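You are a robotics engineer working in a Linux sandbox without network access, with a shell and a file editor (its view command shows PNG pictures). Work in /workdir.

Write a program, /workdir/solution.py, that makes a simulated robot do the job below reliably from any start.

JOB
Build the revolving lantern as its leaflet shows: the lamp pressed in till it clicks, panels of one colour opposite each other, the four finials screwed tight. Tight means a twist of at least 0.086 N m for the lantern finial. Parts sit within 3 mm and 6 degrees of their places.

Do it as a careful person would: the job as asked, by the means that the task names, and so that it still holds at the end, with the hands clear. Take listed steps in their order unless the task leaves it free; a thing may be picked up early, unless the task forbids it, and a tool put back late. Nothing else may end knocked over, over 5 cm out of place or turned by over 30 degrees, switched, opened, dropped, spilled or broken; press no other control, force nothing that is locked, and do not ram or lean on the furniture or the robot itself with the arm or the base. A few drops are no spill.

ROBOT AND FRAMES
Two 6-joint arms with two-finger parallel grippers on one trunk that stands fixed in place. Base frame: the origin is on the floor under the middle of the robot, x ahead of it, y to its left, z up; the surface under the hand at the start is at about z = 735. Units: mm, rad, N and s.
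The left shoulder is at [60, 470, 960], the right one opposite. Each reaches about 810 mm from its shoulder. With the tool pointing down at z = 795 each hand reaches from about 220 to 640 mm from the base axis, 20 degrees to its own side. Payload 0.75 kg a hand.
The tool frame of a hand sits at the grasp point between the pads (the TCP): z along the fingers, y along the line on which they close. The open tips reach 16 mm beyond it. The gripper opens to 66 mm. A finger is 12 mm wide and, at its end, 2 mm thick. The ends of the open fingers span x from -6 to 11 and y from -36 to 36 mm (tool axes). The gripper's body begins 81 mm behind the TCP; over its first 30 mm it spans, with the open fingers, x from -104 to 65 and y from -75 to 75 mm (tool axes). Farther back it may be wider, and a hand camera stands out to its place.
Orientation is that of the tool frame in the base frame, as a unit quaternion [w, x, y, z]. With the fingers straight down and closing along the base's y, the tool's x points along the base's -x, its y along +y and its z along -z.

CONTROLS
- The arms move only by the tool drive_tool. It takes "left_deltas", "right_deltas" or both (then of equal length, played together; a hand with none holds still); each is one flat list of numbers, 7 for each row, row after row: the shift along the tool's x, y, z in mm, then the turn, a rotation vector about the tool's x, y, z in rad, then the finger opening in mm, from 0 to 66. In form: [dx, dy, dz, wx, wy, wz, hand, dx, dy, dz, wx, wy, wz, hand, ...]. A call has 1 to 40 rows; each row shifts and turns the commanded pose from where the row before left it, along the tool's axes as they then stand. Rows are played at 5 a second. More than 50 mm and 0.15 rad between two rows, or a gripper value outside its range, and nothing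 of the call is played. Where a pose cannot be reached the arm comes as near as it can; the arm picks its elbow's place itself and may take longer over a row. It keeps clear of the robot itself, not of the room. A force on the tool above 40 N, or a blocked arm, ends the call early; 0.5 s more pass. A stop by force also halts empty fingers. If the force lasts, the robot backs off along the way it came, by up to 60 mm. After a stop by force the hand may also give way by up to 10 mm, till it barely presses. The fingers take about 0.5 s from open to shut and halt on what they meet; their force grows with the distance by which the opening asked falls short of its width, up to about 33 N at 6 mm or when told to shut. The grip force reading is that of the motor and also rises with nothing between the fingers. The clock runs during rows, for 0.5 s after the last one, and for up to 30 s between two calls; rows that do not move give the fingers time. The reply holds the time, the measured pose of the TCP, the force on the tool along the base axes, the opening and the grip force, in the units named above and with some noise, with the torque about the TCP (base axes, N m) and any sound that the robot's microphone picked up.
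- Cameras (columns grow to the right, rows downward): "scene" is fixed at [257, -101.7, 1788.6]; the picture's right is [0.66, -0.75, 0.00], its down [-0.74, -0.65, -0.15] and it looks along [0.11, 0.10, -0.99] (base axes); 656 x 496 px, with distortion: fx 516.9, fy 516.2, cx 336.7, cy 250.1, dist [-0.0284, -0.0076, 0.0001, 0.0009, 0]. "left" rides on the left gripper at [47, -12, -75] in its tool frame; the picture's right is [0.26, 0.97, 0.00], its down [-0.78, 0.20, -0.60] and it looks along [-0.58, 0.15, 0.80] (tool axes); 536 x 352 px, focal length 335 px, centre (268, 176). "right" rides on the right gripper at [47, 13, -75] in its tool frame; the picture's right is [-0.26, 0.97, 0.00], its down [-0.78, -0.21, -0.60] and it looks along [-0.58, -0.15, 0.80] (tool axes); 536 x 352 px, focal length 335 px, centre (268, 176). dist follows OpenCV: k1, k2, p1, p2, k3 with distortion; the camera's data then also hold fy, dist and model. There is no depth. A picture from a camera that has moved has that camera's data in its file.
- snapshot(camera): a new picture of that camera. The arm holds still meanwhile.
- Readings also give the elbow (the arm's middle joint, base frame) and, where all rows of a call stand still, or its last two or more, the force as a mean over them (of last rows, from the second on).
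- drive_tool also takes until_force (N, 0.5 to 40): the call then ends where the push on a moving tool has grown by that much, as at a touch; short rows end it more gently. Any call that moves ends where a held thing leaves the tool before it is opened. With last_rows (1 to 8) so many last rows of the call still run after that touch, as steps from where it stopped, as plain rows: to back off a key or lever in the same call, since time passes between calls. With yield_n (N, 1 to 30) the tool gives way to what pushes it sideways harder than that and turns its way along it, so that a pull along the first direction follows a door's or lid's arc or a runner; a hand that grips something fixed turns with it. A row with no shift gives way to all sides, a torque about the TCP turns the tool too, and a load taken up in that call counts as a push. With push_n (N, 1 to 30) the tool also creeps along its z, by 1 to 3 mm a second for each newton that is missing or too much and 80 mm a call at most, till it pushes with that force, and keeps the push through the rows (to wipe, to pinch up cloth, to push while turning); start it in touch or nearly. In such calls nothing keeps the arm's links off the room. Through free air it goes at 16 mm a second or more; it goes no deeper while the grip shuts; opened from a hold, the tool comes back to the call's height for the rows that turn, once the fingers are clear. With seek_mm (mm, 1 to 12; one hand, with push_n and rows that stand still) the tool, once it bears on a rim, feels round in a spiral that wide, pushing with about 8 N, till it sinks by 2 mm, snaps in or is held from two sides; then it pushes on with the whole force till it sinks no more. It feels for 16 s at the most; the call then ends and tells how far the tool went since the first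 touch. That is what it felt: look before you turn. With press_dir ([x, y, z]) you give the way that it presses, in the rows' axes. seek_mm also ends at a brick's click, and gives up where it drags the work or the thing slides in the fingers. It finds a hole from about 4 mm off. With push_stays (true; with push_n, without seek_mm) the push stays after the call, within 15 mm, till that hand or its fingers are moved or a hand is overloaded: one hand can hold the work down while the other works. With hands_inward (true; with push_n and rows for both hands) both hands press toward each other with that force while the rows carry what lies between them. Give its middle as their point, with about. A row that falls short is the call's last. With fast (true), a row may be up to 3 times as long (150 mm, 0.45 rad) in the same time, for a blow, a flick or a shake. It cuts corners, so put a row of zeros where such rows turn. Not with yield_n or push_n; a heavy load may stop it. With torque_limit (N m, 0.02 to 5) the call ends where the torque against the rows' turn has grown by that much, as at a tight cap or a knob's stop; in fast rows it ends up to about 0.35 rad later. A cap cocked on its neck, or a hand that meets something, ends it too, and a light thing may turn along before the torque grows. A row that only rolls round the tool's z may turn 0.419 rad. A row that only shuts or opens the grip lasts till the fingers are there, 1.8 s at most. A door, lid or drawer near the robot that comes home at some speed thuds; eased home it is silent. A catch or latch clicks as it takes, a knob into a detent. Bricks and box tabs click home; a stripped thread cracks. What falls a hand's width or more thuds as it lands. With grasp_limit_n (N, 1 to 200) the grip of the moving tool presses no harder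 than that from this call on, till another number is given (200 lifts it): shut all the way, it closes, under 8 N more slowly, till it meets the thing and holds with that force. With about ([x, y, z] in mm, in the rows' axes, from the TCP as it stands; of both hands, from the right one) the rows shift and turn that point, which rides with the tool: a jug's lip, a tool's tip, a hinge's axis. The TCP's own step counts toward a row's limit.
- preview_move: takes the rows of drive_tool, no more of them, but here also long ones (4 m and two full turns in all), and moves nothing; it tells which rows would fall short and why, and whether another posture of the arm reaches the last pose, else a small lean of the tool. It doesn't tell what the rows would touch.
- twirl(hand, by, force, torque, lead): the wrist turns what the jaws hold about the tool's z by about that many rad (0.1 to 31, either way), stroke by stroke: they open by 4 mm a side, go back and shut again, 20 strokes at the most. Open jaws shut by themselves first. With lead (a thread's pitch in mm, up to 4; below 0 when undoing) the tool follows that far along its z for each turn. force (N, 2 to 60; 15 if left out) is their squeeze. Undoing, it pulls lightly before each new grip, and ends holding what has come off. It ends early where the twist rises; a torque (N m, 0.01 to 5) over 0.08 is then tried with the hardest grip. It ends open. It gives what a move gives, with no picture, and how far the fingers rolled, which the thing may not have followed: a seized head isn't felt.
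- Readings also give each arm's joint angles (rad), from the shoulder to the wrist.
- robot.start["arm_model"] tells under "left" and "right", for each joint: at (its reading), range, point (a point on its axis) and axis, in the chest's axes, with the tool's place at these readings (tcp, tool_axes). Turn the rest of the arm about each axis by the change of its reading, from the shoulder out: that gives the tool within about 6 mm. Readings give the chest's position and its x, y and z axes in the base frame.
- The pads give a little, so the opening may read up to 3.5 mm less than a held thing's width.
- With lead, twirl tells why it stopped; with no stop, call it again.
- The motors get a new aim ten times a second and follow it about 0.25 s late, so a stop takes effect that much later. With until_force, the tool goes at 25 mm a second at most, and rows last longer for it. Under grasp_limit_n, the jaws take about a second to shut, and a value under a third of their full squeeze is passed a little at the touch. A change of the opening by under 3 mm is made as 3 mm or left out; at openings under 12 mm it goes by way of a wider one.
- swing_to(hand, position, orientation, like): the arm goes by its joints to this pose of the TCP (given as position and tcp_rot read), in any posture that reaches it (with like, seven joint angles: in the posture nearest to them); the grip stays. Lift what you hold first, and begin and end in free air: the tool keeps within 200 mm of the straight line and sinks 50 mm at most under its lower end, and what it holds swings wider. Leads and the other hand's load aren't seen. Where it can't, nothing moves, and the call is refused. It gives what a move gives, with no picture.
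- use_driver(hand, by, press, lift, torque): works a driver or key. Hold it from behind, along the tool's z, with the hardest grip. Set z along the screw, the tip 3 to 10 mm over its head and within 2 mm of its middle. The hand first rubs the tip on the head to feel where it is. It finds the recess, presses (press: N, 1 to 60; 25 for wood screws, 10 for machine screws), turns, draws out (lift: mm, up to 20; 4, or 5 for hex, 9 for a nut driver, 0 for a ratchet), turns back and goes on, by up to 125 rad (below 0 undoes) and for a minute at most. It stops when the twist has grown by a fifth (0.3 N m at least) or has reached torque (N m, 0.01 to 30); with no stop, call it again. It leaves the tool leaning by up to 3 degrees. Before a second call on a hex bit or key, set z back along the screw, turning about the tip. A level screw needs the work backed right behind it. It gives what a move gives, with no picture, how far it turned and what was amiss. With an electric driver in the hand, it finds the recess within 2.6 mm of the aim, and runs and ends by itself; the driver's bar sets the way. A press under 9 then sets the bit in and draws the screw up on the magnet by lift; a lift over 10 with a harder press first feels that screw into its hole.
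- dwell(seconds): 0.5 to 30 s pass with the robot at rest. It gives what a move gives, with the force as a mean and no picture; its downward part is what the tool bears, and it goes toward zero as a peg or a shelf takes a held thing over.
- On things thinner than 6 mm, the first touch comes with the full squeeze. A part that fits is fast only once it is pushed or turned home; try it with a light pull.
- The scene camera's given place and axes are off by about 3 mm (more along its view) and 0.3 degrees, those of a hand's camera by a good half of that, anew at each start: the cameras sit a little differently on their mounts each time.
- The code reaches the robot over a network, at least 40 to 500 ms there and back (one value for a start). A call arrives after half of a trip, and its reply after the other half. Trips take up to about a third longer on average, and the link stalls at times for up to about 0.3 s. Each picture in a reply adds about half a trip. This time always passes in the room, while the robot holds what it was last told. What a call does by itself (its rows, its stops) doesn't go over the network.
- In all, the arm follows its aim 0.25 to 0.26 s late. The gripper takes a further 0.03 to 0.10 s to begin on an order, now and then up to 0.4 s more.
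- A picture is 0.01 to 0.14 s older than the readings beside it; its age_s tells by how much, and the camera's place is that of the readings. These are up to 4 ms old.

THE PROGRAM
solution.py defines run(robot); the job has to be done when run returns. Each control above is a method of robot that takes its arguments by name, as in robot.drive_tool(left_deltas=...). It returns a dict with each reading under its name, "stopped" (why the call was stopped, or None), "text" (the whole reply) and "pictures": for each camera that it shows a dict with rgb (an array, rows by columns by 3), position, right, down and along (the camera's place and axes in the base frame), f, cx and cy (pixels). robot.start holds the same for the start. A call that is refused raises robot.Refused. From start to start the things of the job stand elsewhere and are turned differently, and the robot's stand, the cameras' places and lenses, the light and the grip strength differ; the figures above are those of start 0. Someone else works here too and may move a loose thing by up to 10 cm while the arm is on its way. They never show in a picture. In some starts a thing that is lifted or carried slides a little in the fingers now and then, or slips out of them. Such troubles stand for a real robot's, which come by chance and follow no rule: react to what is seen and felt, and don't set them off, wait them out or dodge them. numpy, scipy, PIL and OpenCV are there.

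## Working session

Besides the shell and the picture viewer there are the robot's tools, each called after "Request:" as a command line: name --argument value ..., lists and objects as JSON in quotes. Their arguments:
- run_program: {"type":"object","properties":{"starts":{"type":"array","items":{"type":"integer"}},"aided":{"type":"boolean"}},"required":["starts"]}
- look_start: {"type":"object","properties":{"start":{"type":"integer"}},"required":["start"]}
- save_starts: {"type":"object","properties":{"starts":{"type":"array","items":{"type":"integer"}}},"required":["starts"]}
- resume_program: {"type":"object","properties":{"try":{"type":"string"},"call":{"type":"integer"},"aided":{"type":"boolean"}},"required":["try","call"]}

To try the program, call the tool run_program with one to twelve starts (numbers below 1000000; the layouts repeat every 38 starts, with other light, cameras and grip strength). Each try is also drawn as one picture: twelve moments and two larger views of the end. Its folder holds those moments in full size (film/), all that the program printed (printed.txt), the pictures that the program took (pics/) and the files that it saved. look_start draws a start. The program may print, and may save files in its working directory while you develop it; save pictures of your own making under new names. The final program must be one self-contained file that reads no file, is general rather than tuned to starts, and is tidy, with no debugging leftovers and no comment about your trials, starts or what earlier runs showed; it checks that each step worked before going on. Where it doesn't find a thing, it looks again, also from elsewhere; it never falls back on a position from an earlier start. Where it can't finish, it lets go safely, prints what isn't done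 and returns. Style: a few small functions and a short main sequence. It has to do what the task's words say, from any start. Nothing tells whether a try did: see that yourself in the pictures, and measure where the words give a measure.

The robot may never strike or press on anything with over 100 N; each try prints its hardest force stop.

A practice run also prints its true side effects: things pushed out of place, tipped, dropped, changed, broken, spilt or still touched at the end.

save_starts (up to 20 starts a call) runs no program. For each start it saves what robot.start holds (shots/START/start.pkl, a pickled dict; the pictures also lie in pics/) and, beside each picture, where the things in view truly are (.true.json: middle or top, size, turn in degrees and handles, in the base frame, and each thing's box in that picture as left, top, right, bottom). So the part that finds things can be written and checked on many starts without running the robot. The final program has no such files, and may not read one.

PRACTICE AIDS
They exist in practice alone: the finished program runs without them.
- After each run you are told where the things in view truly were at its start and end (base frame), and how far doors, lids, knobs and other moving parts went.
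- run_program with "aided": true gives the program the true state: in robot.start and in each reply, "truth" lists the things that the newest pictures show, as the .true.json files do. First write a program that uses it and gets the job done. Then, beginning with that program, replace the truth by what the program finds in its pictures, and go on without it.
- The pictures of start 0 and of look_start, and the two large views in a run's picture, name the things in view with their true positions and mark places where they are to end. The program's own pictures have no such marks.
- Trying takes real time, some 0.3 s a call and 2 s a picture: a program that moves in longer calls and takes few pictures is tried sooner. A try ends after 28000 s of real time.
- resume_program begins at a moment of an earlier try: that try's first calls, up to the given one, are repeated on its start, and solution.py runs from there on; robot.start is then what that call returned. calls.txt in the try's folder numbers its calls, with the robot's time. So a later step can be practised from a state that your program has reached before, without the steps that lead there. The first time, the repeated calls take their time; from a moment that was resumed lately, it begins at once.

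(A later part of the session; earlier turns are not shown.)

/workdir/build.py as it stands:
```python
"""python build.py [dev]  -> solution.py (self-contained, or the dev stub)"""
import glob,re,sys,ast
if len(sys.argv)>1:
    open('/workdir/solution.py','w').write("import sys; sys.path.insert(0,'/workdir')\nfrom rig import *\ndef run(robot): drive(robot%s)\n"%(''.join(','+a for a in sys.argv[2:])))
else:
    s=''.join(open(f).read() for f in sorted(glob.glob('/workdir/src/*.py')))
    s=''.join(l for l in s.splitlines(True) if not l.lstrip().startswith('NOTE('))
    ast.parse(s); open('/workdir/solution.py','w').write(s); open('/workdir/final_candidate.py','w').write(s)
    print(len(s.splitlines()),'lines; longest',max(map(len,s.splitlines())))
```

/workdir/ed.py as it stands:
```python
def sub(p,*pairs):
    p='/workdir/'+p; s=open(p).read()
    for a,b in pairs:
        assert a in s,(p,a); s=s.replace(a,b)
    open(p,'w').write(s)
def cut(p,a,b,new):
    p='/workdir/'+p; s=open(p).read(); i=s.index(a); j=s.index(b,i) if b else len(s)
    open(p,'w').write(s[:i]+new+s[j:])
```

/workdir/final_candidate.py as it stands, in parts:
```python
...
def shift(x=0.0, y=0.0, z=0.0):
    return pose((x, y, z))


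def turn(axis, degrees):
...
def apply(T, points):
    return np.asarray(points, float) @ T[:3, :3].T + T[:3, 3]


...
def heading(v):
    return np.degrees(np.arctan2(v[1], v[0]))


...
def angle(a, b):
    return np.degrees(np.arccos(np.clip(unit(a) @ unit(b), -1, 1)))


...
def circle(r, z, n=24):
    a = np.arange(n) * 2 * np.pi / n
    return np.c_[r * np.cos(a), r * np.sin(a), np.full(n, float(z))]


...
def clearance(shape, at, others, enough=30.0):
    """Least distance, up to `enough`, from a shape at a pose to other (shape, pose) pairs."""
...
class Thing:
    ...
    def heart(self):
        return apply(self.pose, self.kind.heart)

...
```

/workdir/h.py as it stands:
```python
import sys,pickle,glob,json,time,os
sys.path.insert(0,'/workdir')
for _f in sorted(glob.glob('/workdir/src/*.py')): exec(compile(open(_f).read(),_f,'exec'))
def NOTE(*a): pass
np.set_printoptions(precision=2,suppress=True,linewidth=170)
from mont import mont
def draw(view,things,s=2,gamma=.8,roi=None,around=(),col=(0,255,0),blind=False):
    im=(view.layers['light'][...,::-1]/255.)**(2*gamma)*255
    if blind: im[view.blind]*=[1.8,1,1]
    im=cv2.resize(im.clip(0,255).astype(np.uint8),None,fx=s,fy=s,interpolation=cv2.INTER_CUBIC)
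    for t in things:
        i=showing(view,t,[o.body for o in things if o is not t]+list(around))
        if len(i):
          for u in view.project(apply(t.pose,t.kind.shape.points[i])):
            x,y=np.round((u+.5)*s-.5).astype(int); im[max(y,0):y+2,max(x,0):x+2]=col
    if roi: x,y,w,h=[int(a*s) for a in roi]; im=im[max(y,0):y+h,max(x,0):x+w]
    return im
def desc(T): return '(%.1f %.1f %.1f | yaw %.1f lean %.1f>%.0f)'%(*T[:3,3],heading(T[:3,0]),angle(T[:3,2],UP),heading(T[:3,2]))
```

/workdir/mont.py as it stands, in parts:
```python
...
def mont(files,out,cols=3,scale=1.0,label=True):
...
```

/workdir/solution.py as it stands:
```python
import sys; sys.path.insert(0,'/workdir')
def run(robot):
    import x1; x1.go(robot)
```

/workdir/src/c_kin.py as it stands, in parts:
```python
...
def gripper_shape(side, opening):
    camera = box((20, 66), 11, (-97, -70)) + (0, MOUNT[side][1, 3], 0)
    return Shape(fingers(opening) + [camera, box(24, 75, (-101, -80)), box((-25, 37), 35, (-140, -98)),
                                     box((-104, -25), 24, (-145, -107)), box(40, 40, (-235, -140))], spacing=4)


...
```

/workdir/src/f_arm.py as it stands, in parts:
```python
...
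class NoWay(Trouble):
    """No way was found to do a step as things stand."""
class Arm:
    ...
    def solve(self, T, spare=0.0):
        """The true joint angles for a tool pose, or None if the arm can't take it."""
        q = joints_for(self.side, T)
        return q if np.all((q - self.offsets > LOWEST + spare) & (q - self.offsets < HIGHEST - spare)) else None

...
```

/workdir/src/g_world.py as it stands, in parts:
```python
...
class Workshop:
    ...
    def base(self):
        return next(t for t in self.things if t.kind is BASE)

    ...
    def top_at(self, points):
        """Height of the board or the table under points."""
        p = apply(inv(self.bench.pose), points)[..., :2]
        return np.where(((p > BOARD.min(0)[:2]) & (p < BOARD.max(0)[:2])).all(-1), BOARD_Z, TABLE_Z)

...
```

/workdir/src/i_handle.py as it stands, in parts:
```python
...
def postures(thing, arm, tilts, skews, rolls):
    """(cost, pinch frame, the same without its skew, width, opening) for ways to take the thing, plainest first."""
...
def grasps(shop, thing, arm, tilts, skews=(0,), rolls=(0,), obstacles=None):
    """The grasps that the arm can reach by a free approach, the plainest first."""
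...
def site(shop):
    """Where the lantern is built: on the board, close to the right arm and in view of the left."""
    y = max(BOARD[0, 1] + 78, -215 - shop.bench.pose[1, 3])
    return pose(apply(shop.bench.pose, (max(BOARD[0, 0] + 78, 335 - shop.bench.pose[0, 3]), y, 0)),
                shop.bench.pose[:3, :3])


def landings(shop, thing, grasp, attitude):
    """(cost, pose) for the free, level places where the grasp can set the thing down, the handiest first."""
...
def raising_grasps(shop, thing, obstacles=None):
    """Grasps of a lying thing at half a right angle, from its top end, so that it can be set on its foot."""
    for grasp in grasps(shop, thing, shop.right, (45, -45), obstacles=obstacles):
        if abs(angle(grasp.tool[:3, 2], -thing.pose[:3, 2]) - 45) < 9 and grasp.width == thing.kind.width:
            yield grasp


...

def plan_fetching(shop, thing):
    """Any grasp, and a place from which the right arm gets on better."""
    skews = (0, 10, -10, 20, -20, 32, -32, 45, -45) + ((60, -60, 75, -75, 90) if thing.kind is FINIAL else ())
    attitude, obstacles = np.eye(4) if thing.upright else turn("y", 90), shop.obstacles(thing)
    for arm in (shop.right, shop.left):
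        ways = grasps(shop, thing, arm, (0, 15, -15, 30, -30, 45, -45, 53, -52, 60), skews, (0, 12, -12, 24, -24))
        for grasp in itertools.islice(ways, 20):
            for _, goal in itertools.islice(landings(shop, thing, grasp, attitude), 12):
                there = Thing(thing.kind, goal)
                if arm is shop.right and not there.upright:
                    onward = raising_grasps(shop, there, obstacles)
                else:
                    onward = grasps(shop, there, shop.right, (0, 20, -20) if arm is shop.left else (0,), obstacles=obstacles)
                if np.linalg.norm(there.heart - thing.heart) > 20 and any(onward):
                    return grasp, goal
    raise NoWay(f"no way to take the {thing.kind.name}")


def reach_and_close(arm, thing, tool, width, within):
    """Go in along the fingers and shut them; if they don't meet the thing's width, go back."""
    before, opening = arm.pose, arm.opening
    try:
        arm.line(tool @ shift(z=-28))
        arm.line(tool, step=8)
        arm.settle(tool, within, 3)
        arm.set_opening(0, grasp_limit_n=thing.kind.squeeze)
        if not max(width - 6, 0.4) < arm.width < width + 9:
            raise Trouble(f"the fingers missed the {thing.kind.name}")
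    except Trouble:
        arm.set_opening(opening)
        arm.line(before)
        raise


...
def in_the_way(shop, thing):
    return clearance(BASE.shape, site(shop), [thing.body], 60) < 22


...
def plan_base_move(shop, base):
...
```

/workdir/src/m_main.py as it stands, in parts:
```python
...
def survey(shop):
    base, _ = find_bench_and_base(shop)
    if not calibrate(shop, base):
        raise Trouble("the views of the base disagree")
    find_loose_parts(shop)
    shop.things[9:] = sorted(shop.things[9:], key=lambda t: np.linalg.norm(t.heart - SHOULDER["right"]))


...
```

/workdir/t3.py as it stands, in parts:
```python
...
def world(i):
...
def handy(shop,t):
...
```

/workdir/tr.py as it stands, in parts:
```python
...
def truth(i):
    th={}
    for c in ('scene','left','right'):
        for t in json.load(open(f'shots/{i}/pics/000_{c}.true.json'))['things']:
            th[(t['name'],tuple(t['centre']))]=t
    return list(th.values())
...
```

```bash
cd /workdir && cat t3.py && cat t3.out | cut -c1-200 && cat tr.py ed.py show.py show2.py
```

```text
from h import *
from tr import truth
class R:
    start=pickle.load(open('shots/0/start.pkl','rb'))
def world(i):
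    shop=Workshop(R); TT=truth(i)
    P=sorted([t['centre'] for t in TT if 'post' in t['name']],key=lambda c:c[1]); Q=sorted([t['centre'] for t in TT if 'panel' in t['name']])
    yaw=np.median([t['yaw'] for t in TT if 'panel' in t['name']])+90
    B=shift(Q[-1][0],Q[-1][1],744)@turn('z',yaw)@shift(-246.5,-90.2); shop.bench=Thing(BENCH,B)
    shop.things=[Thing(POST,B@T) for T in POST_HOLDERS]+[Thing(PANEL,B@T) for T in PANEL_HOLDERS]
    for k in (BASE,ROOF,DRUM,LAMP,FINIAL):
        for t in TT:
            if t['name'].endswith(k.name):
                tilt=t['tilt'] if t['tilt']>45 else 0
                T=pose(t['centre'])@turn('z',t['yaw'])@turn('y',90 if 70<tilt<100 else tilt)@pose(-k.shape.middle); th=Thing(k,T)
                th.pose=shift(z=shop.top_at(apply(T,k.shape.corners)).max()-apply(T,k.shape.corners)[:,2].min())@T; shop.things.append(th)
    return shop
def handy(shop,t):
    o=t.kind.name[0]
    try:
        for n in range(5):
            m=next_move(shop,t)
            if m is None: break
            o+=' %s%d'%(m[0].arm.side[0].upper(),angle(m[0].tool[:3,2],-UP)+.5)+('w%d'%m[0].width if m[0].width!=t.kind.width else ''); t.pose=m[1]
        else: o+=' LOOP'
    except Trouble as e: o+=' FAIL'
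    return o
if __name__=='__main__':
  for i in list(map(int,sys.argv[1:])) or range(38):
    shop=world(i); out=[]; t0=time.time(); base=shop.things[8]
    loose=sorted(shop.things[9:],key=lambda t:np.linalg.norm(t.heart-SHOULDER['right']))
    first=[t for t in loose if in_the_way(shop,t)]
    out+=[handy(shop,t) for t in first]
    try: g,base.pose=plan_base_move(shop,base); out.append('BASE %d'%angle(g.tool[:3,2],-UP))
    except Trouble: out.append('BASE FAIL')
    out+=[handy(shop,t) for t in loose if t not in first]
    print(i,'|'.join(out),'%.0fs'%(time.time()-t0),flush=True)
0 d R0|f R0 R45|BASE 0|r|f R12 R45|f R45 R45|l R53w9 R45 3s
1 d R0|f R45|r R0|BASE 30|f R0 R45|f R15 R45|l R24 R45|f R45 R45 R0 2s
2 f R0 R45|f R0 R45|l R0 R45|r R0|BASE 30|f R12 R45|f R30 R45|d 2s
3 f R45|d R0|BASE 0|f R45|f R15 R45|r|l R45|f R19 R45 1s
4 l R45|r R0|f R45|BASE 30|f R0 R45|f R15 R45|d R15|f R45 R45 3s
5 l R45|d R0|f R45|BASE 15|f R0 R45|f R12 R45|f|r 1s
6 f R45|BASE 0|r|f R0 R45|f R45|f R45 R45|l R53 R45|d L0 1s
7 l R45|BASE 15|f R45|d|f R15 R45|r|f R15 R45|f R30 R45 1s
8 f R45|r R0|BASE 30|f R0 R45|d|f R19 R45|f L15 R45|l L15 R45 2s
9 d R0|l R0 R45|BASE 0|f R0 R45|f R15 R45|r|f R0 R45|f R30 R45 2s
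10 f R0 R45|f R0 R45|d R0|BASE 15|f R0 R45|f R0 R45|r|l L15 R0 R45 5s
11 f R45|f R0 R45|BASE 15|d|f R0 R45|r|f R30 R45|l L28w18 R0 R45 3s
12 f R45|f R0 R45|d R0|BASE 15|f R45|f R0 R45|r|l L0 R45 1s
13 d R0|f R0 R45|f R15 R45|BASE 45|f R0 R45|l R12 R45|r R15|f FAIL 2s
14 f R0 R45|l R0 R45|d R0|BASE 0|f R0 R45|f R30 R45|r|f R45 58s
15 d R0|f R0 R45|r R0|BASE 15|f R12 R45|f R0 R45|l R15 R45|f R45 2s
16 f R15 R45|f R0 R45|d R0|BASE 30|f R0 R45|f R0 R45|r|l L15 R0 R45 2s
17 f R45|BASE 30|f R0 R45|l R45|f R15 R45|r|d R60|f R30 R45 1s
18 f R45|BASE 15|f R0 R45|d|r|f R0 R45|f R12 R45|l L15 R15 R45 2s
19 d R0|f R45|f R0 R45|BASE 45|f R0 R45|f R45|r R30|l L15 R45 2s
20 f R45|f R0 R45|r R0|BASE 15|d|f R19 R45|f R19 R45|l L0 R0 R0 R0 R0 LOOP 21s
21 l R45|BASE 0|f R45|f R0 R45|f R0 R45|r|f FAIL|d R60 1s
22 f R45|d R0|f R0 R45|BASE 15|f R0 R45|r R15|f FAIL|l L12 R15 FAIL 16s
23 r R0|f R0 R45|f R0 R45|BASE 0|d|f R0 R45 R0|l R15 R0 R45|f R0 R45 6s
24 l R0 R45|d R0|f R45|BASE 0|f R45|r|f FAIL|f R45 R45 2s
25 f R45|f R0 R45|l R0 R45|BASE 30|f R0 R45|f R0 R45|d|r 1s
26 f R0 R45|f R0 R45|d R0|r R0|BASE 15|f R0 R45|f FAIL|l L32w3 R45 6s
27 f R0 R45|f R0 R45|l R0 R45|f R45|BASE 30|r|f R30 R45|d L0 1s
28 f R45|f R0 R45|d R0|BASE 0|r|f R0 R45|f R15 R45|l R53 R45 1s
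29 d R0|f R45|f R45|BASE 0|f R0 R45|f R15 R45|r|l R46 R45 1s
30 f R0 R45|d R0|f R0 R45|f R0 R45|BASE 30|f R0 R45|r|l R45 1s
31 f R0 R45|l R45|f R45|d R0|BASE 0|r|f R0 R45|f R45 1s
32 l R45|f R0 R45|r R0|BASE 30|d|f R15 R45|f R30 R45|f R30 R45 1s
33 f R45|f R0 R45|d R0|f R0 R45|BASE 0|r|l R0 R45|f R15 R45 1s
34 f R45|d R0|f R0 R45|f R0 R45|BASE 0|f R0 R45|r|l L15w18 R0 R45 2s
35 f R0 R45|f R0 R45|BASE 0|f R0 R45|d|f R0 R45|r|l R45w9 R45 2s
36 d R0|BASE 0|f R0 R45|l R0 R45|r|f R15 R45|f R12 R45|f R45 R45 1s
37 d R0|f R0 R45|f R15 R45|BASE 0|f R0 R45|f R0 R45|r|l L15 R45 3s
import json,pickle,numpy as np
def truth(i):
    th={}
    for c in ('scene','left','right'):
        for t in json.load(open(f'shots/{i}/pics/000_{c}.true.json'))['things']:
            th[(t['name'],tuple(t['centre']))]=t
    return list(th.values())
if __name__=='__main__':
  for i in range(40):
    T=truth(i)
    d=pickle.load(open(f'shots/{i}/start.pkl','rb'))
    s=d['pictures']['scene']
    f=lambda n:' '.join('(%d,%d,%d|%d,%d)'%(*t['centre'],t['yaw'],t['tilt']) for t in T if n in t['name'])
    print(i,'cam',s['position'].round(),s['f'],'board',f('board'),'base',f('base'),'roof',f('roof'),'drum',f('drum'),'lamp',f('lamp'))
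    print('     fin',f('finial'), set(t['name'] for t in T)-{'lantern base','lantern drum','lantern post','red lantern panel','yellow lantern panel','lantern roof','spindle lamp','lantern finial','lantern work board'})
def sub(p,*pairs):
    p='/workdir/'+p; s=open(p).read()
    for a,b in pairs:
        assert a in s,(p,a); s=s.replace(a,b)
    open(p,'w').write(s)
def cut(p,a,b,new):
    p='/workdir/'+p; s=open(p).read(); i=s.index(a); j=s.index(b,i) if b else len(s)
    open(p,'w').write(s[:i]+new+s[j:])
from rig import *
# usage: show.py run cols scale first last [glob]  -> v/a.png
d=sorted(glob.glob('/workdir/runs/%s*/'%sys.argv[1]))[-1]; cols,scale=int(sys.argv[2]),float(sys.argv[3])
want=[[int(x) for x in a.split('-')] for a in sys.argv[4].split(',')]
fs=[f for f in sorted(glob.glob(d+'v/*%s*.pkl'%(sys.argv[5] if len(sys.argv)>5 else ''))) if any(w[0]<=int(f.split('/')[-1][:4])<=w[-1] for w in want)][-16:]
ims=[]
for f in fs:
    v,shop,things=loadview(f); im=draw(v,things,2); im=cv2.resize(im,None,fx=scale,fy=scale,interpolation=cv2.INTER_AREA); cv2.putText(im,f.split('/')[-1][:-4],(3,14),0,.5,(0,255,0),1); ims.append(im)
mont(ims,'/workdir/v/a.png',cols)
from rig import *
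# usage: show2.py cols zoom half run:call[:glob][:x,y,z world point to centre on] ... -> v/a.png crops around the first thing's origin
cols,zoom,half=int(sys.argv[1]),int(sys.argv[2]),int(sys.argv[3]); ims=[]
for a in sys.argv[4:]:
    p=a.split(':'); d=sorted(glob.glob('/workdir/runs/%s*/'%p[0]))[-1]
    f=sorted(glob.glob(d+'v/%04d_%s*.pkl'%(int(p[1]),p[2] if len(p)>2 else '')))[-1]
    v,shop,things=loadview(f); c=np.array(eval(p[3]),float) if len(p)>3 else things[0].pose[:3,3]
    u=v.project(c[None])[0]; x,y=np.clip(u-half,0,np.array(v.size)-2*half)
    for t in ([],things):
        im=draw(v,t,zoom,roi=(x,y,2*half,2*half)); cv2.putText(im,p[0][-6:]+' '+f.split('/')[-1][:-4],(3,14),0,.5,(0,255,0),1); ims.append(im)
mont(ims,'/workdir/v/a.png',cols)
```

```bash
cd /workdir && cat > t6.py <<'E'
from t3 import *
def top(shop,hl=(),s=.55):
    im=np.full((int(560*s),int(1300*s),3),255,np.uint8)
    def px(p): return np.c_[(600-p[:,1])*s,(760-p[:,0])*s].astype(np.int32)
    for t in [shop.bench]+shop.things:
        for so in t.solids: cv2.polylines(im,[cv2.convexHull(px(so))],True,(0,0,255) if t in hl else (0,0,0),1)
    cv2.polylines(im,[cv2.convexHull(px(apply(site(shop),BASE.shape.corners)))],True,(0,160,0),1)
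    for sh in SHOULDER.values(): cv2.circle(im,tuple(px(sh[None])[0]),int(605*s),(255,150,0),1)
    return im
if __name__=='__main__':
  ims=[]
  for i in list(map(int,sys.argv[1:])):
    shop=world(i); base=shop.things[8]; bad=[]
    loose=sorted(shop.things[9:],key=lambda t:np.linalg.norm(t.heart-SHOULDER['right']))
    first=[t for t in loose if in_the_way(shop,t)]
    for t in first: handy(shop,t)
    g,base.pose=plan_base_move(shop,base)
    for t in loose:
        if t not in first:
            p=t.pose; o=handy(shop,t)
            if 'FAIL' in o or 'LOOP' in o: bad.append(t); print(i,o,desc(p),desc(t.pose))
    im=top(shop,bad); cv2.putText(im,str(i),(5,20),0,.7,(0,0,0),2); ims.append(im)
    shop.things=shop.things[8:]
    for t in bad: print('   empty racks:',handy(shop,t))
  mont(ims,'v/a.png',2)
E
python t6.py 13 20 21 22 24 26
```

```text
13 f FAIL (465.8 161.3 753.3 | yaw -80.0 lean 90.0>-80) (465.8 161.3 753.3 | yaw -80.0 lean 90.0>-80)
   empty racks: f L0 R30 R45
20 l L0 R0 R0 R0 R0 LOOP (496.0 255.6 758.0 | yaw -121.0 lean 90.0>-121) (482.6 -460.8 749.0 | yaw 45.0 lean 90.0>45)
   empty racks: l R0 R0 R0 R0 R0 LOOP
21 f FAIL (584.0 43.3 753.3 | yaw -99.0 lean 90.0>-99) (584.0 43.3 753.3 | yaw -99.0 lean 90.0>-99)
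   empty racks: f L45 R0 R45
22 f FAIL (641.2 45.9 753.3 | yaw 105.0 lean 90.0>105) (641.2 45.9 753.3 | yaw 105.0 lean 90.0>105)
22 l L12 R15 FAIL (560.4 253.1 749.0 | yaw -168.0 lean 90.0>-168) (482.6 -455.1 749.0 | yaw -45.0 lean 90.0>-45)
   empty racks: f FAIL
   empty racks: l FAIL
24 f FAIL (410.0 5.6 753.3 | yaw -130.0 lean 90.0>-130) (410.0 5.6 753.3 | yaw -130.0 lean 90.0>-130)
   empty racks: f R0 R45
26 f FAIL (356.7 196.9 753.3 | yaw -141.0 lean 90.0>-141) (356.7 196.9 753.3 | yaw -141.0 lean 90.0>-141)
   empty racks: f L0 R0 R45
```

View /workdir/v/a.png

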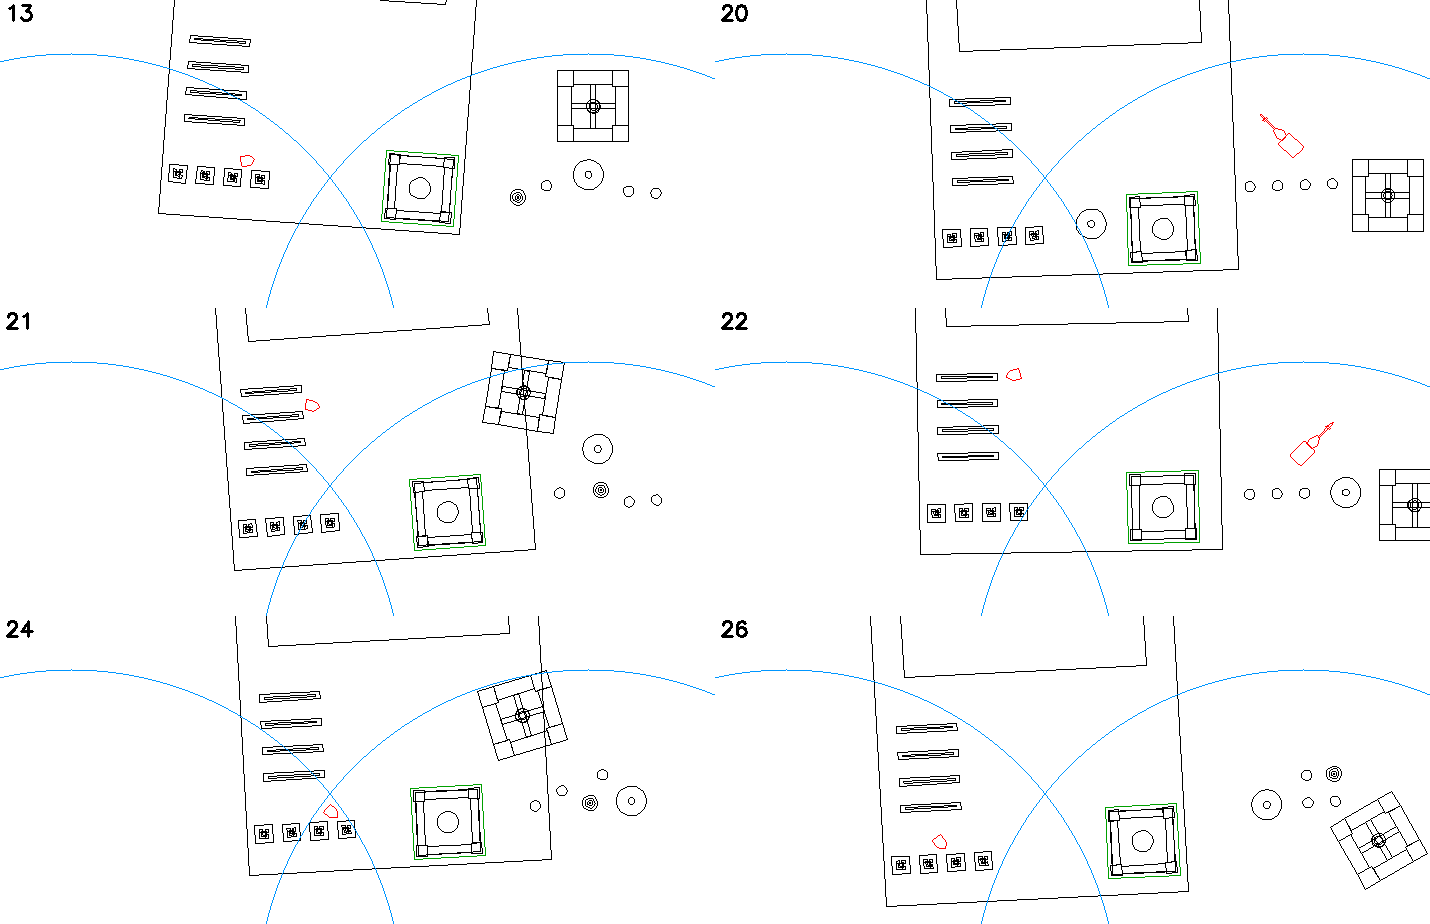

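```bash
cd /workdir && python - <<'E'
from ed import *
cut('src/i_handle.py','def plan_fetching','def reach_and_close','''def any_grasps(shop, thing):
    """Grasps by either hand: first from a coarse choice of attitudes, then from a fine one."""
    widest = 90 if thing.kind is FINIAL else 45
    coarse = ((0, 15, -15, 30, -30, 45, -45, 53, -52, 60), (0, 10, -10, 20, -20, 32, -32, 45, -45, 60, -60, 75, -75, 90),
              (0, 12, -12, 24, -24))
    fine = (range(-58, 63, 4), range(-87, 88, 6), range(-32, 33, 8))
    for (tilts, skews, rolls), arm in itertools.product((coarse, fine), (shop.right, shop.left)):
        yield from itertools.islice(grasps(shop, thing, arm, tilts, [s for s in skews if abs(s) <= widest], rolls), 20)


def plan_fetching(shop, thing):
    """Any grasp, and a place from which the right arm gets on better."""
    attitude, obstacles = np.eye(4) if thing.upright else turn("y", 90), shop.obstacles(thing)
    for grasp in any_grasps(shop, thing):
        for _, goal in itertools.islice(landings(shop, thing, grasp, attitude), 12):
            there = Thing(thing.kind, goal)
            if grasp.arm is shop.right and not there.upright:
                onward = raising_grasps(shop, there, obstacles)
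            else:
                onward = grasps(shop, there, shop.right, (0, 20, -20) if grasp.arm is shop.left else (0,), obstacles=obstacles)
            if np.linalg.norm(there.heart - thing.heart) > 20 and any(onward):
                return grasp, goal
    raise NoWay(f"no way to take the {thing.kind.name}")


''')
sub('src/m_main.py',("key=lambda t: np.linalg.norm(t.heart - SHOULDER[\"right\"]))","key=lambda t: (t.kind is not LAMP, np.linalg.norm(t.heart - SHOULDER[\"right\"])))"))
sub('t3.py',("key=lambda t:np.linalg.norm(t.heart-SHOULDER['right']))","key=lambda t:(t.kind is not LAMP,np.linalg.norm(t.heart-SHOULDER['right'])))"),
("    print(i,'|'","""    late=[t for t,o in zip([t for t in loose if t not in first],out[len(first)+1:]) if 'FAIL' in o or 'LOOP' in o]
    shop.things=shop.things[8:]; out+=['LATE '+handy(shop,t) for t in late]
    print(i,'|'"""))
E
(python t3.py $(seq 0 2 37) > o1.txt &  python t3.py $(seq 1 2 37) > o2.txt; wait); sort -n o1.txt o2.txt > t3.out; grep -E "FAIL|LOOP|[0-9][0-9]s" t3.out
```

```text
0 d R0|f R0 R45|BASE 0|l R53w9 R0 R45|r|f R12 R45|f R45 R45 11s
8 f R45|r R0|BASE 30|l FAIL|f R0 R45|d|f R19 R45|f L15 R45|LATE l L0 R45 R45 14s
13 d R0|f R0 R45|f R15 R45|BASE 45|l R12 R45|f R0 R45|r R15|f FAIL|LATE f L0 R15 R45 11s
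14 l R0 R45|f R45|d R0|BASE 0|f R0 R45|f R30 R45|r|f R45 59s
21 l R45|BASE 0|f R45|f R0 R45|f R0 R45|r|f FAIL|d R60|LATE f L45 R0 R45 3s
22 f R45|d R0|f R0 R45|BASE 15|l L12 R0 R45|f R0 R45|r R15|f FAIL|LATE f FAIL 5s
24 l R0 R45|d R0|f R45|BASE 0|f R45|r|f FAIL|f R45 R45|LATE f R0 R45 11s
26 f R0 R45|f R0 R45|d R0|r R0|BASE 15|l L32w3 R45|f R0 R45|f FAIL|LATE f L0 R0 R45 15s
```

```bash
cd /workdir && cat > t7.py <<'E'
from t3 import *
shop=world(22); f=[t for t in shop.things if t.kind is FINIAL and t.heart[0]>630 and t.heart[1]>0][0]
print([t for t in truth(22) if 'finial' in t['name'] and t['centre'][0]>630])
shop.things=[f]; print(f.heart, apply(inv(shop.bench.pose),f.heart))
for arm in shop.arms:
    P=postures(f,arm,range(-70,75,4), range(-87, 88, 6), range(-40, 41, 8)); print(arm.side,len(P))
    res=[]
    for _,frame,straight,width,opening in P:
        tips = apply(frame, box(6.3, opening / 2 + 2.2, (16, 16)))
        short = (shop.top_at(tips) + 2 - tips[:, 2]).max() / -frame[2, 2]
        if short>14.5: continue
        back=max(short,6); poses=[frame @ shift(z=-back - d) for d in (0, 23, 46, 70)]
        if any(arm.solve(T,.01) is None for T in poses): continue
        g=gripper_shape(arm.side,opening)
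        res.append((min(clearance(g,T,[shop.bench.body,TABLE],5) for T in poses),min(clearance(g,T,[f.body],5) for T in poses),short,angle(frame[:3,2],-UP),heading(frame[:3,2]),opening))
    res.sort(reverse=True); print(len(res)); print(np.array(res[:8]))
    for g in itertools.islice(grasps(shop,f,arm,range(-58,63,4), range(-87, 88, 6), range(-32, 33, 8)),3): print('grasp',desc(g.tool),len(list(itertools.islice(landings(shop,f,g,turn('y',90)),12))))
E
python t7.py
```

```text
[{'name': 'lantern finial', 'centre': [638.0, 58.0, 753.0], 'size': [19.0, 19.0, 25.0], 'yaw': 105.0, 'tilt': 90, 'foot_top_z': [744.0, 763.0], 'box': [418, 216, 437, 231]}]
[638.91  54.62 753.3 ] [249.88   2.75   9.3 ]
left 1626
103
[[ -1.59   5.    11.85  42.   -54.    35.  ]
 [ -1.59   5.    11.85  42.   -54.    35.  ]
 [ -2.11   5.    12.02  46.   -60.    34.  ]
 [ -2.11   5.    12.02  46.   -60.    34.  ]
 [ -2.14   5.    12.02  46.   -12.    44.  ]
 [ -2.14   5.    12.02  46.   -12.    44.  ]
 [ -2.26   5.    12.15  50.   -12.    44.  ]
 [ -2.34   5.    11.66  38.   -42.    38.  ]]
right 0
0
[]
```

```bash
cd /workdir && python build.py dev && (nohup sh -c 'while true; do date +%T; free -m | sed -n 2p; uptime; sleep 300; done' > mem.txt 2>&1 &)
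```

```text
(no output)
```

Request:
run_program --starts '[0,2,3,4,5,6,7,8]'

```text
start 0: the program ran to its end; ended at 1824 s after 952 calls; force stops 0; side effects: none; picture: runs/030_start0/film.png
truly, at the start (base frame, mm): lantern base middle [438.0, -57.0, 759.0], turned 101.0 degrees; lantern drum middle [302.0, -241.0, 775.0], turned -69.0 degrees; lantern post middle [314.0, 205.0, 815.0], turned -88.0 degrees; lantern post middle [316.0, 155.0, 815.0], turned -88.0 degrees; lantern post middle [317.0, 105.0, 815.0], turned -88.0 degrees; lantern post middle [319.0, 55.0, 815.0], turned -88.0 degrees; red lantern panel middle [419.0, 148.0, 795.0], turned -88.0 degrees; yellow lantern panel middle [515.0, 151.0, 795.0], turned -88.0 degrees; red lantern panel middle [467.0, 150.0, 795.0], turned -88.0 degrees; yellow lantern panel middle [563.0, 152.0, 795.0], turned -88.0 degrees; lantern roof middle [555.0, -274.0, 760.0], turned 97.0 degrees; spindle lamp middle [371.0, 122.0, 758.0], turned -115.0 degrees; lantern finial middle [350.0, -174.0, 753.0], turned 50.0 degrees; lantern finial middle [617.0, -156.0, 753.0], turned 111.0 degrees; lantern finial middle [614.0, -111.0, 753.0], turned 147.0 degrees; lantern work board middle [557.0, -33.0, 749.0], turned -88.0 degrees
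truly, at the end (base frame, mm): lantern base middle [348.0, -209.0, 759.0], turned 90.0 degrees; lantern drum middle [348.0, -209.0, 816.0], turned -14.0 degrees; lantern post middle [397.0, -159.0, 827.0], turned 178.0 degrees; lantern post middle [298.0, -160.0, 827.0], turned -93.0 degrees; lantern post middle [398.0, -259.0, 826.0], turned 91.0 degrees; yellow lantern panel middle [297.0, -209.0, 827.0], turned -90.0 degrees; red lantern panel middle [347.0, -159.0, 826.0], turned -179.0 degrees; yellow lantern panel middle [397.0, -209.0, 826.0], turned -89.0 degrees; lantern roof middle [348.0, -209.0, 896.0], turned 91.0 degrees; lantern finial middle [298.0, -258.0, 901.0], turned -34.0 degrees; lantern finial middle [397.0, -159.0, 900.0], turned 10.0 degrees; lantern finial middle [298.0, -159.0, 900.0], turned -133.0 degrees; lantern finial middle [368.0, -235.0, 765.0], turned -100.0 degrees; lantern work board middle [557.0, -32.0, 749.0], turned -88.0 degrees
trouble: the fingers missed the lamp
trouble: the fingers lost the finial
trouble: the finial didn't stay in its place
trouble: the finial wasn't found
trouble: the finial wasn't found

start 2: the program ran to its end; ended at 1662 s after 981 calls; force stops 0; side effects: none; picture: runs/030_start2/film.png
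truly, at the start (base frame, mm): lantern base middle [549.0, -5.0, 759.0], turned -27.0 degrees; lantern drum middle [403.0, -32.0, 775.0], turned 36.0 degrees; lantern post middle [365.0, 205.0, 815.0], turned -90.0 degrees; lantern post middle [365.0, 155.0, 815.0], turned -90.0 degrees; lantern post middle [365.0, 105.0, 815.0], turned -90.0 degrees; lantern post middle [364.0, 55.0, 815.0], turned -90.0 degrees; red lantern panel middle [468.0, 144.0, 795.0], turned -90.0 degrees; yellow lantern panel middle [564.0, 144.0, 795.0], turned -90.0 degrees; red lantern panel middle [516.0, 144.0, 795.0], turned -90.0 degrees; yellow lantern panel middle [612.0, 144.0, 795.0], turned -90.0 degrees; lantern roof middle [499.0, -210.0, 760.0], turned -178.0 degrees; spindle lamp middle [294.0, -216.0, 753.0], turned 170.0 degrees; lantern finial middle [430.0, -99.0, 753.0], turned 152.0 degrees; lantern finial middle [318.0, -306.0, 753.0], turned 125.0 degrees; lantern finial middle [345.0, -259.0, 753.0], turned 85.0 degrees; lantern finial middle [529.0, -333.0, 744.0], turned -162.0 degrees
truly, at the end (base frame, mm): lantern base middle [355.0, -222.0, 759.0], turned 7.0 degrees; lantern drum middle [355.0, -221.0, 816.0], turned 42.0 degrees; lantern post middle [398.0, -167.0, 827.0], turned -173.0 degrees; lantern post middle [299.0, -178.0, 826.0], turned -86.0 degrees; lantern post middle [312.0, -278.0, 827.0], turned 4.0 degrees; lantern post middle [411.0, -265.0, 826.0], turned 97.0 degrees; red lantern panel middle [362.0, -272.0, 826.0], turned -173.0 degrees; yellow lantern panel middle [306.0, -228.0, 826.0], turned -82.0 degrees; red lantern panel middle [349.0, -173.0, 827.0], turned -173.0 degrees; yellow lantern panel middle [405.0, -216.0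, 826.0], turned -83.0 degrees; lantern roof middle [355.0, -221.0, 896.0], turned 7.0 degrees; lantern finial middle [464.0, -439.0, 747.0], turned -17.0 degrees; lantern finial middle [398.0, -167.0, 900.0], turned 75.0 degrees; lantern finial middle [312.0, -278.0, 900.0], turned -77.0 degrees; lantern finial middle [360.0, -172.0, 900.0], turned 62.0 degrees; lantern work board middle [599.0, -41.0, 749.0], turned -90.0 degrees
trouble: the fingers lost the finial
trouble: the finial didn't stay in its place
trouble: the fingers lost the finial
trouble: the finial didn't stay in its place
trouble: the finial wasn't found
trouble: the finial wasn't found

start 3: the program ran to its end; ended at 1451 s after 881 calls; force stops 1, the hardest at 40 N; side effects: lantern finial0 on the floor; picture: runs/030_start3/film.png
truly, at the start (base frame, mm): lantern base middle [504.0, -116.0, 759.0], turned 3.0 degrees; lantern drum middle [311.0, -127.0, 775.0], turned -42.0 degrees; lantern post middle [355.0, 194.0, 815.0], turned -90.0 degrees; lantern post middle [355.0, 144.0, 815.0], turned -90.0 degrees; lantern post middle [355.0, 94.0, 815.0], turned -90.0 degrees; lantern post middle [356.0, 44.0, 815.0], turned -90.0 degrees; red lantern panel middle [458.0, 135.0, 795.0], turned -90.0 degrees; yellow lantern panel middle [554.0, 136.0, 795.0], turned -90.0 degrees; red lantern panel middle [506.0, 136.0, 795.0], turned -90.0 degrees; yellow lantern panel middle [602.0, 136.0, 795.0], turned -90.0 degrees; lantern roof middle [590.0, -302.0, 760.0], turned 37.0 degrees; spindle lamp middle [405.0, -53.0, 758.0], turned -150.0 degrees; lantern finial middle [319.0, -9.0, 753.0], turned 115.0 degrees; lantern finial middle [425.0, 64.0, 753.0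], turned 127.0 degrees; lantern finial middle [334.0, -309.0, 753.0], turned -89.0 degrees; lantern finial middle [435.0, -360.0, 744.0], turned -146.0 degrees
truly, at the end (base frame, mm): lantern base middle [362.0, -213.0, 759.0], turned -3.0 degrees; lantern drum middle [362.0, -213.0, 816.0], turned 15.0 degrees; lantern post middle [414.0, -165.0, 827.0], turned 178.0 degrees; lantern post middle [314.0, -161.0, 827.0], turned -94.0 degrees; lantern post middle [309.0, -260.0, 827.0], turned -7.0 degrees; lantern post middle [409.0, -265.0, 826.0], turned 87.0 degrees; red lantern panel middle [359.0, -263.0, 826.0], turned 177.0 degrees; yellow lantern panel middle [312.0, -211.0, 827.0], turned 87.0 degrees; red lantern panel middle [364.0, -163.0, 826.0], turned 178.0 degrees; yellow lantern panel middle [412.0, -215.0, 826.0], turned -93.0 degrees; lantern roof middle [362.0, -213.0, 896.0], turned 87.0 degrees; lantern finial middle [480.0, -474.0, 747.0], turned -20.0 degrees; lantern finial middle [414.0, -165.0, 901.0], turned -105.0 degrees; lantern finial middle [309.0, -260.0, 901.0], turned -58.0 degrees
trouble: the fingers missed the finial
trouble: the right arm was stopped: stopped in row 1 (right hand): the held thing left the tool; the commanded pose is now the measured one
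trouble: the fingers lost the finial
trouble: the finial didn't stay in its place
trouble: the finial wasn't found
trouble: the finial wasn't found

start 4: the program ran to its end; ended at 1588 s after 845 calls; force stops 0; side effects: none; picture: runs/030_start4/film.png
truly, at the start (base frame, mm): lantern base middle [515.0, 31.0, 759.0], turned -90.0 degrees; lantern drum middle [539.0, -87.0, 775.0], turned -72.0 degrees; lantern post middle [408.0, 252.0, 815.0], turned -91.0 degrees; lantern post middle [407.0, 202.0, 815.0], turned -91.0 degrees; lantern post middle [407.0, 152.0, 815.0], turned -91.0 degrees; lantern post middle [406.0, 102.0, 815.0], turned -91.0 degrees; red lantern panel middle [511.0, 191.0, 795.0], turned -91.0 degrees; yellow lantern panel middle [607.0, 190.0, 795.0], turned -91.0 degrees; red lantern panel middle [559.0, 190.0, 795.0], turned -91.0 degrees; yellow lantern panel middle [655.0, 189.0, 795.0], turned -91.0 degrees; lantern roof middle [519.0, -238.0, 760.0], turned 101.0 degrees; spindle lamp middle [359.0, -280.0, 750.0], turned -89.0 degrees; lantern finial middle [406.0, 15.0, 753.0], turned 69.0 degrees; lantern finial middle [464.0, -133.0, 753.0], turned 144.0 degrees; lantern finial middle [358.0, 67.0, 753.0], turned 99.0 degrees; lantern finial middle [345.0, -63.0, 753.0], turned 119.0 degrees
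truly, at the end (base frame, mm): lantern base middle [405.0, -193.0, 759.0], turned -90.0 degrees; lantern drum middle [405.0, -193.0, 816.0], turned -41.0 degrees; lantern post middle [456.0, -143.0, 826.0], turned -180.0 degrees; lantern post middle [355.0, -142.0, 826.0], turned -90.0 degrees; lantern post middle [355.0, -243.0, 827.0], turned 0.0 degrees; lantern post middle [455.0, -243.0, 826.0], turned 90.0 degrees; red lantern panel middle [405.0, -243.0, 826.0], turned 180.0 degrees; red lantern panel middle [405.0, -143.0, 826.0], turned 180.0 degrees; yellow lantern panel middle [455.0, -193.0, 826.0], turned -90.0 degrees; lantern roof middle [406.0, -192.0, 896.0], turned 180.0 degrees; lantern finial middle [474.0, -467.0, 747.0], turned -118.0 degrees; lantern finial middle [425.0, -416.0, 747.0], turned -5.0 degrees; lantern finial middle [354.0, -88.0, 753.0], turned -139.0 degrees; lantern finial middle [452.0, -179.0, 897.0], turned -73.0 degrees
trouble: the finial slipped from the right hand
trouble: the finial isn't where it was
for now: no way to take the finial
trouble: the fingers lost the finial
trouble: the finial didn't stay in its place
trouble: the fingers lost the finial
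trouble: the finial didn't stay in its place

start 5: the program ran to its end; ended at 1598 s after 1005 calls; force stops 0; side effects: none; picture: runs/030_start5/film.png
truly, at the start (base frame, mm): lantern base middle [534.0, -27.0, 759.0], turned -109.0 degrees; lantern drum middle [314.0, -123.0, 775.0], turned -175.0 degrees; lantern post middle [360.0, 185.0, 815.0], turned -90.0 degrees; lantern post middle [360.0, 135.0, 815.0], turned -90.0 degrees; lantern post middle [360.0, 85.0, 815.0], turned -90.0 degrees; lantern post middle [360.0, 35.0, 815.0], turned -90.0 degrees; red lantern panel middle [463.0, 125.0, 795.0], turned -90.0 degrees; yellow lantern panel middle [559.0, 125.0, 795.0], turned -90.0 degrees; red lantern panel middle [511.0, 125.0, 795.0], turned -90.0 degrees; yellow lantern panel middle [607.0, 125.0, 795.0], turned -90.0 degrees; lantern roof middle [581.0, -217.0, 760.0], turned 158.0 degrees; spindle lamp middle [418.0, -243.0, 758.0], turned 66.0 degrees; lantern finial middle [596.0, -350.0, 747.0], turned -58.0 degrees; lantern finial middle [371.0, -354.0, 744.0], turned 115.0 degrees; lantern finial middle [451.0, -171.0, 753.0], turned 140.0 degrees; lantern finial middle [531.0, -351.0, 744.0], turned -165.0 degrees
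truly, at the end (base frame, mm): lantern base middle [363.0, -212.0, 759.0], turned -91.0 degrees; lantern drum middle [364.0, -211.0, 816.0], turned -147.0 degrees; lantern post middle [414.0, -163.0, 826.0], turned 177.0 degrees; lantern post middle [314.0, -161.0, 826.0], turned -95.0 degrees; lantern post middle [312.0, -261.0, 827.0], turned -5.0 degrees; lantern post middle [412.0, -263.0, 826.0], turned 89.0 degrees; yellow lantern panel middle [313.0, -211.0, 827.0], turned -90.0 degrees; red lantern panel middle [364.0, -162.0, 826.0], turned 179.0 degrees; yellow lantern panel middle [413.0, -213.0, 826.0], turned -91.0 degrees; lantern roof middle [362.0, -212.0, 896.0], turned 179.0 degrees; lantern finial middle [596.0, -350.0, 747.0], turned -58.0 degrees; lantern finial middle [414.0, -163.0, 900.0], turned -141.0 degrees; lantern finial middle [314.0, -161.0, 900.0], turned 71.0 degrees; lantern finial middle [312.0, -261.0, 901.0], turned 139.0 degrees; lantern work board middle [595.0, -60.0, 749.0], turned -90.0 degrees
trouble: the fingers lost the finial
trouble: the finial didn't stay in its place
trouble: the finial didn't stay in its place
trouble: the finial wasn't found

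start 6: the program ran to its end; ended at 1488 s after 974 calls; force stops 0; side effects: none; picture: runs/030_start6/film.png
truly, at the start (base frame, mm): lantern base middle [526.0, -91.0, 759.0], turned 92.0 degrees; lantern drum middle [414.0, 177.0, 775.0], turned 173.0 degrees; lantern post middle [355.0, 175.0, 815.0], turned -88.0 degrees; lantern post middle [356.0, 125.0, 815.0], turned -88.0 degrees; lantern post middle [357.0, 75.0, 815.0], turned -88.0 degrees; lantern post middle [359.0, 25.0, 815.0], turned -88.0 degrees; red lantern panel middle [460.0, 117.0, 795.0], turned -88.0 degrees; yellow lantern panel middle [556.0, 120.0, 795.0], turned -88.0 degrees; red lantern panel middle [508.0, 119.0, 795.0], turned -88.0 degrees; yellow lantern panel middle [604.0, 121.0, 795.0], turned -88.0 degrees; lantern roof middle [540.0, -235.0, 760.0], turned -178.0 degrees; spindle lamp middle [546.0, 22.0, 758.0], turned 165.0 degrees; lantern finial middle [443.0, -239.0, 753.0], turned -40.0 degrees; lantern finial middle [649.0, -272.0, 753.0], turned 142.0 degrees; lantern finial middle [629.0, -143.0, 753.0], turned -65.0 degrees; lantern finial middle [432.0, -69.0, 753.0], turned 57.0 degrees
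truly, at the end (base frame, mm): lantern base middle [368.0, -220.0, 759.0], turned 90.0 degrees; lantern drum middle [368.0, -221.0, 816.0], turned 159.0 degrees; lantern post middle [418.0, -170.0, 826.0], turned -179.0 degrees; lantern post middle [318.0, -170.0, 827.0], turned -91.0 degrees; lantern post middle [319.0, -271.0, 826.0], turned 0.0 degrees; lantern post middle [419.0, -270.0, 826.0], turned 90.0 degrees; red lantern panel middle [368.0, -271.0, 826.0], turned 180.0 degrees; red lantern panel middle [368.0, -170.0, 826.0], turned 180.0 degrees; yellow lantern panel middle [418.0, -221.0, 826.0], turned -90.0 degrees; lantern roof middle [368.0, -220.0, 896.0], turned -180.0 degrees; lantern finial middle [524.0, -179.0, 753.0], turned -79.0 degrees; lantern finial middle [390.0, -595.0, 747.0], turned -124.0 degrees; lantern finial middle [414.0, -373.0, 747.0], turned -55.0 degrees; lantern work board middle [596.0, -64.0, 749.0], turned -88.0 degrees; lantern leaflet middle [795.0, -59.0, 877.0], turned -88.0 degrees
trouble: the post didn't go in
trouble: the fingers lost the finial
trouble: the finial didn't stay in its place
trouble: the fingers lost the finial
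trouble: the finial didn't stay in its place

start 7: the program ran to its end; ended at 1287 s after 771 calls; force stops 0; side effects: none; picture: runs/030_start7/film.png
truly, at the start (base frame, mm): lantern base middle [489.0, 5.0, 759.0], turned -91.0 degrees; lantern drum middle [290.0, -66.0, 775.0], turned 174.0 degrees; lantern post middle [329.0, 253.0, 815.0], turned -91.0 degrees; lantern post middle [328.0, 203.0, 815.0], turned -91.0 degrees; lantern post middle [327.0, 153.0, 815.0], turned -91.0 degrees; lantern post middle [326.0, 103.0, 815.0], turned -91.0 degrees; red lantern panel middle [431.0, 191.0, 795.0], turned -91.0 degrees; yellow lantern panel middle [527.0, 189.0, 795.0], turned -91.0 degrees; red lantern panel middle [479.0, 190.0, 795.0], turned -91.0 degrees; yellow lantern panel middle [575.0, 188.0, 795.0], turned -91.0 degrees; lantern roof middle [553.0, -218.0, 760.0], turned -53.0 degrees; spindle lamp middle [407.0, -95.0, 758.0], turned 133.0 degrees; lantern finial middle [347.0, -69.0, 753.0], turned 43.0 degrees; lantern finial middle [512.0, -96.0, 753.0], turned -28.0 degrees; lantern finial middle [310.0, 66.0, 753.0], turned -146.0 degrees; lantern finial middle [313.0, -293.0, 744.0], turned -89.0 degrees
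truly, at the end (base frame, mm): lantern base middle [381.0, -194.0, 759.0], turned -45.0 degrees; lantern drum middle [381.0, -194.0, 816.0], turned -158.0 degrees; lantern post middle [380.0, -124.0, 826.0], turned -135.0 degrees; lantern post middle [310.0, -195.0, 826.0], turned -45.0 degrees; lantern post middle [381.0, -265.0, 826.0], turned 46.0 degrees; red lantern panel middle [417.0, -229.0, 826.0], turned -134.0 degrees; yellow lantern panel middle [345.0, -229.0, 826.0], turned 136.0 degrees; red lantern panel middle [345.0, -159.0, 826.0], turned -134.0 degrees; yellow lantern panel middle [415.0, -158.0, 826.0], turned -44.0 degrees; lantern roof middle [381.0, -193.0, 896.0], turned 46.0 degrees; lantern finial middle [408.0, -369.0, 747.0], turned -41.0 degrees; lantern finial middle [380.0, -123.0, 900.0], turned -167.0 degrees
trouble: the fingers lost the finial
trouble: the finial didn't stay in its place
trouble: the finial wasn't found
trouble: the finial wasn't found

start 8: the program ran to its end; ended at 1937 s after 1106 calls; force stops 0; side effects: none; picture: runs/030_start8/film.png
truly, at the start (base frame, mm): lantern base middle [594.0, -27.0, 759.0], turned 117.0 degrees; lantern drum middle [390.0, 9.0, 775.0], turned 119.0 degrees; lantern post middle [410.0, 235.0, 815.0], turned -90.0 degrees; lantern post middle [410.0, 185.0, 815.0], turned -90.0 degrees; lantern post middle [410.0, 135.0, 815.0], turned -90.0 degrees; lantern post middle [410.0, 85.0, 815.0], turned -90.0 degrees; red lantern panel middle [513.0, 175.0, 795.0], turned -90.0 degrees; yellow lantern panel middle [609.0, 175.0, 795.0], turned -90.0 degrees; red lantern panel middle [561.0, 175.0, 795.0], turned -90.0 degrees; yellow lantern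 panel middle [657.0, 175.0, 795.0], turned -90.0 degrees; lantern roof middle [593.0, -255.0, 760.0], turned 143.0 degrees; spindle lamp middle [463.0, 419.0, 749.0], turned -102.0 degrees; lantern finial middle [462.0, -4.0, 753.0], turned 44.0 degrees; lantern finial middle [405.0, -120.0, 753.0], turned 164.0 degrees; lantern finial middle [346.0, -73.0, 753.0], turned 7.0 degrees; lantern finial middle [505.0, 96.0, 753.0], turned -156.0 degrees
truly, at the end (base frame, mm): lantern base middle [408.0, -202.0, 759.0], turned 91.0 degrees; lantern drum middle [408.0, -201.0, 816.0], turned 83.0 degrees; lantern post middle [456.0, -151.0, 826.0], turned 180.0 degrees; lantern post middle [357.0, -153.0, 827.0], turned -91.0 degrees; lantern post middle [359.0, -253.0, 827.0], turned -1.0 degrees; lantern post middle [458.0, -251.0, 826.0], turned 88.0 degrees; red lantern panel middle [409.0, -252.0, 827.0], turned -179.0 degrees; yellow lantern panel middle [358.0, -203.0, 827.0], turned 91.0 degrees; red lantern panel middle [407.0, -153.0, 827.0], turned -179.0 degrees; yellow lantern panel middle [457.0, -201.0, 826.0], turned -89.0 degrees; lantern roof middle [407.0, -203.0, 896.0], turned -179.0 degrees; lantern finial middle [357.0, -153.0, 901.0], turned -41.0 degrees; lantern finial middle [359.0, -253.0, 901.0], turned -86.0 degrees; lantern finial middle [456.0, -151.0, 900.0], turned -175.0 degrees; lantern finial middle [458.0, -251.0, 900.0], turned 135.0 degrees
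trouble: the lamp isn't where it was
trouble: the finial slipped from the right hand
trouble: the finial isn't where it was
```

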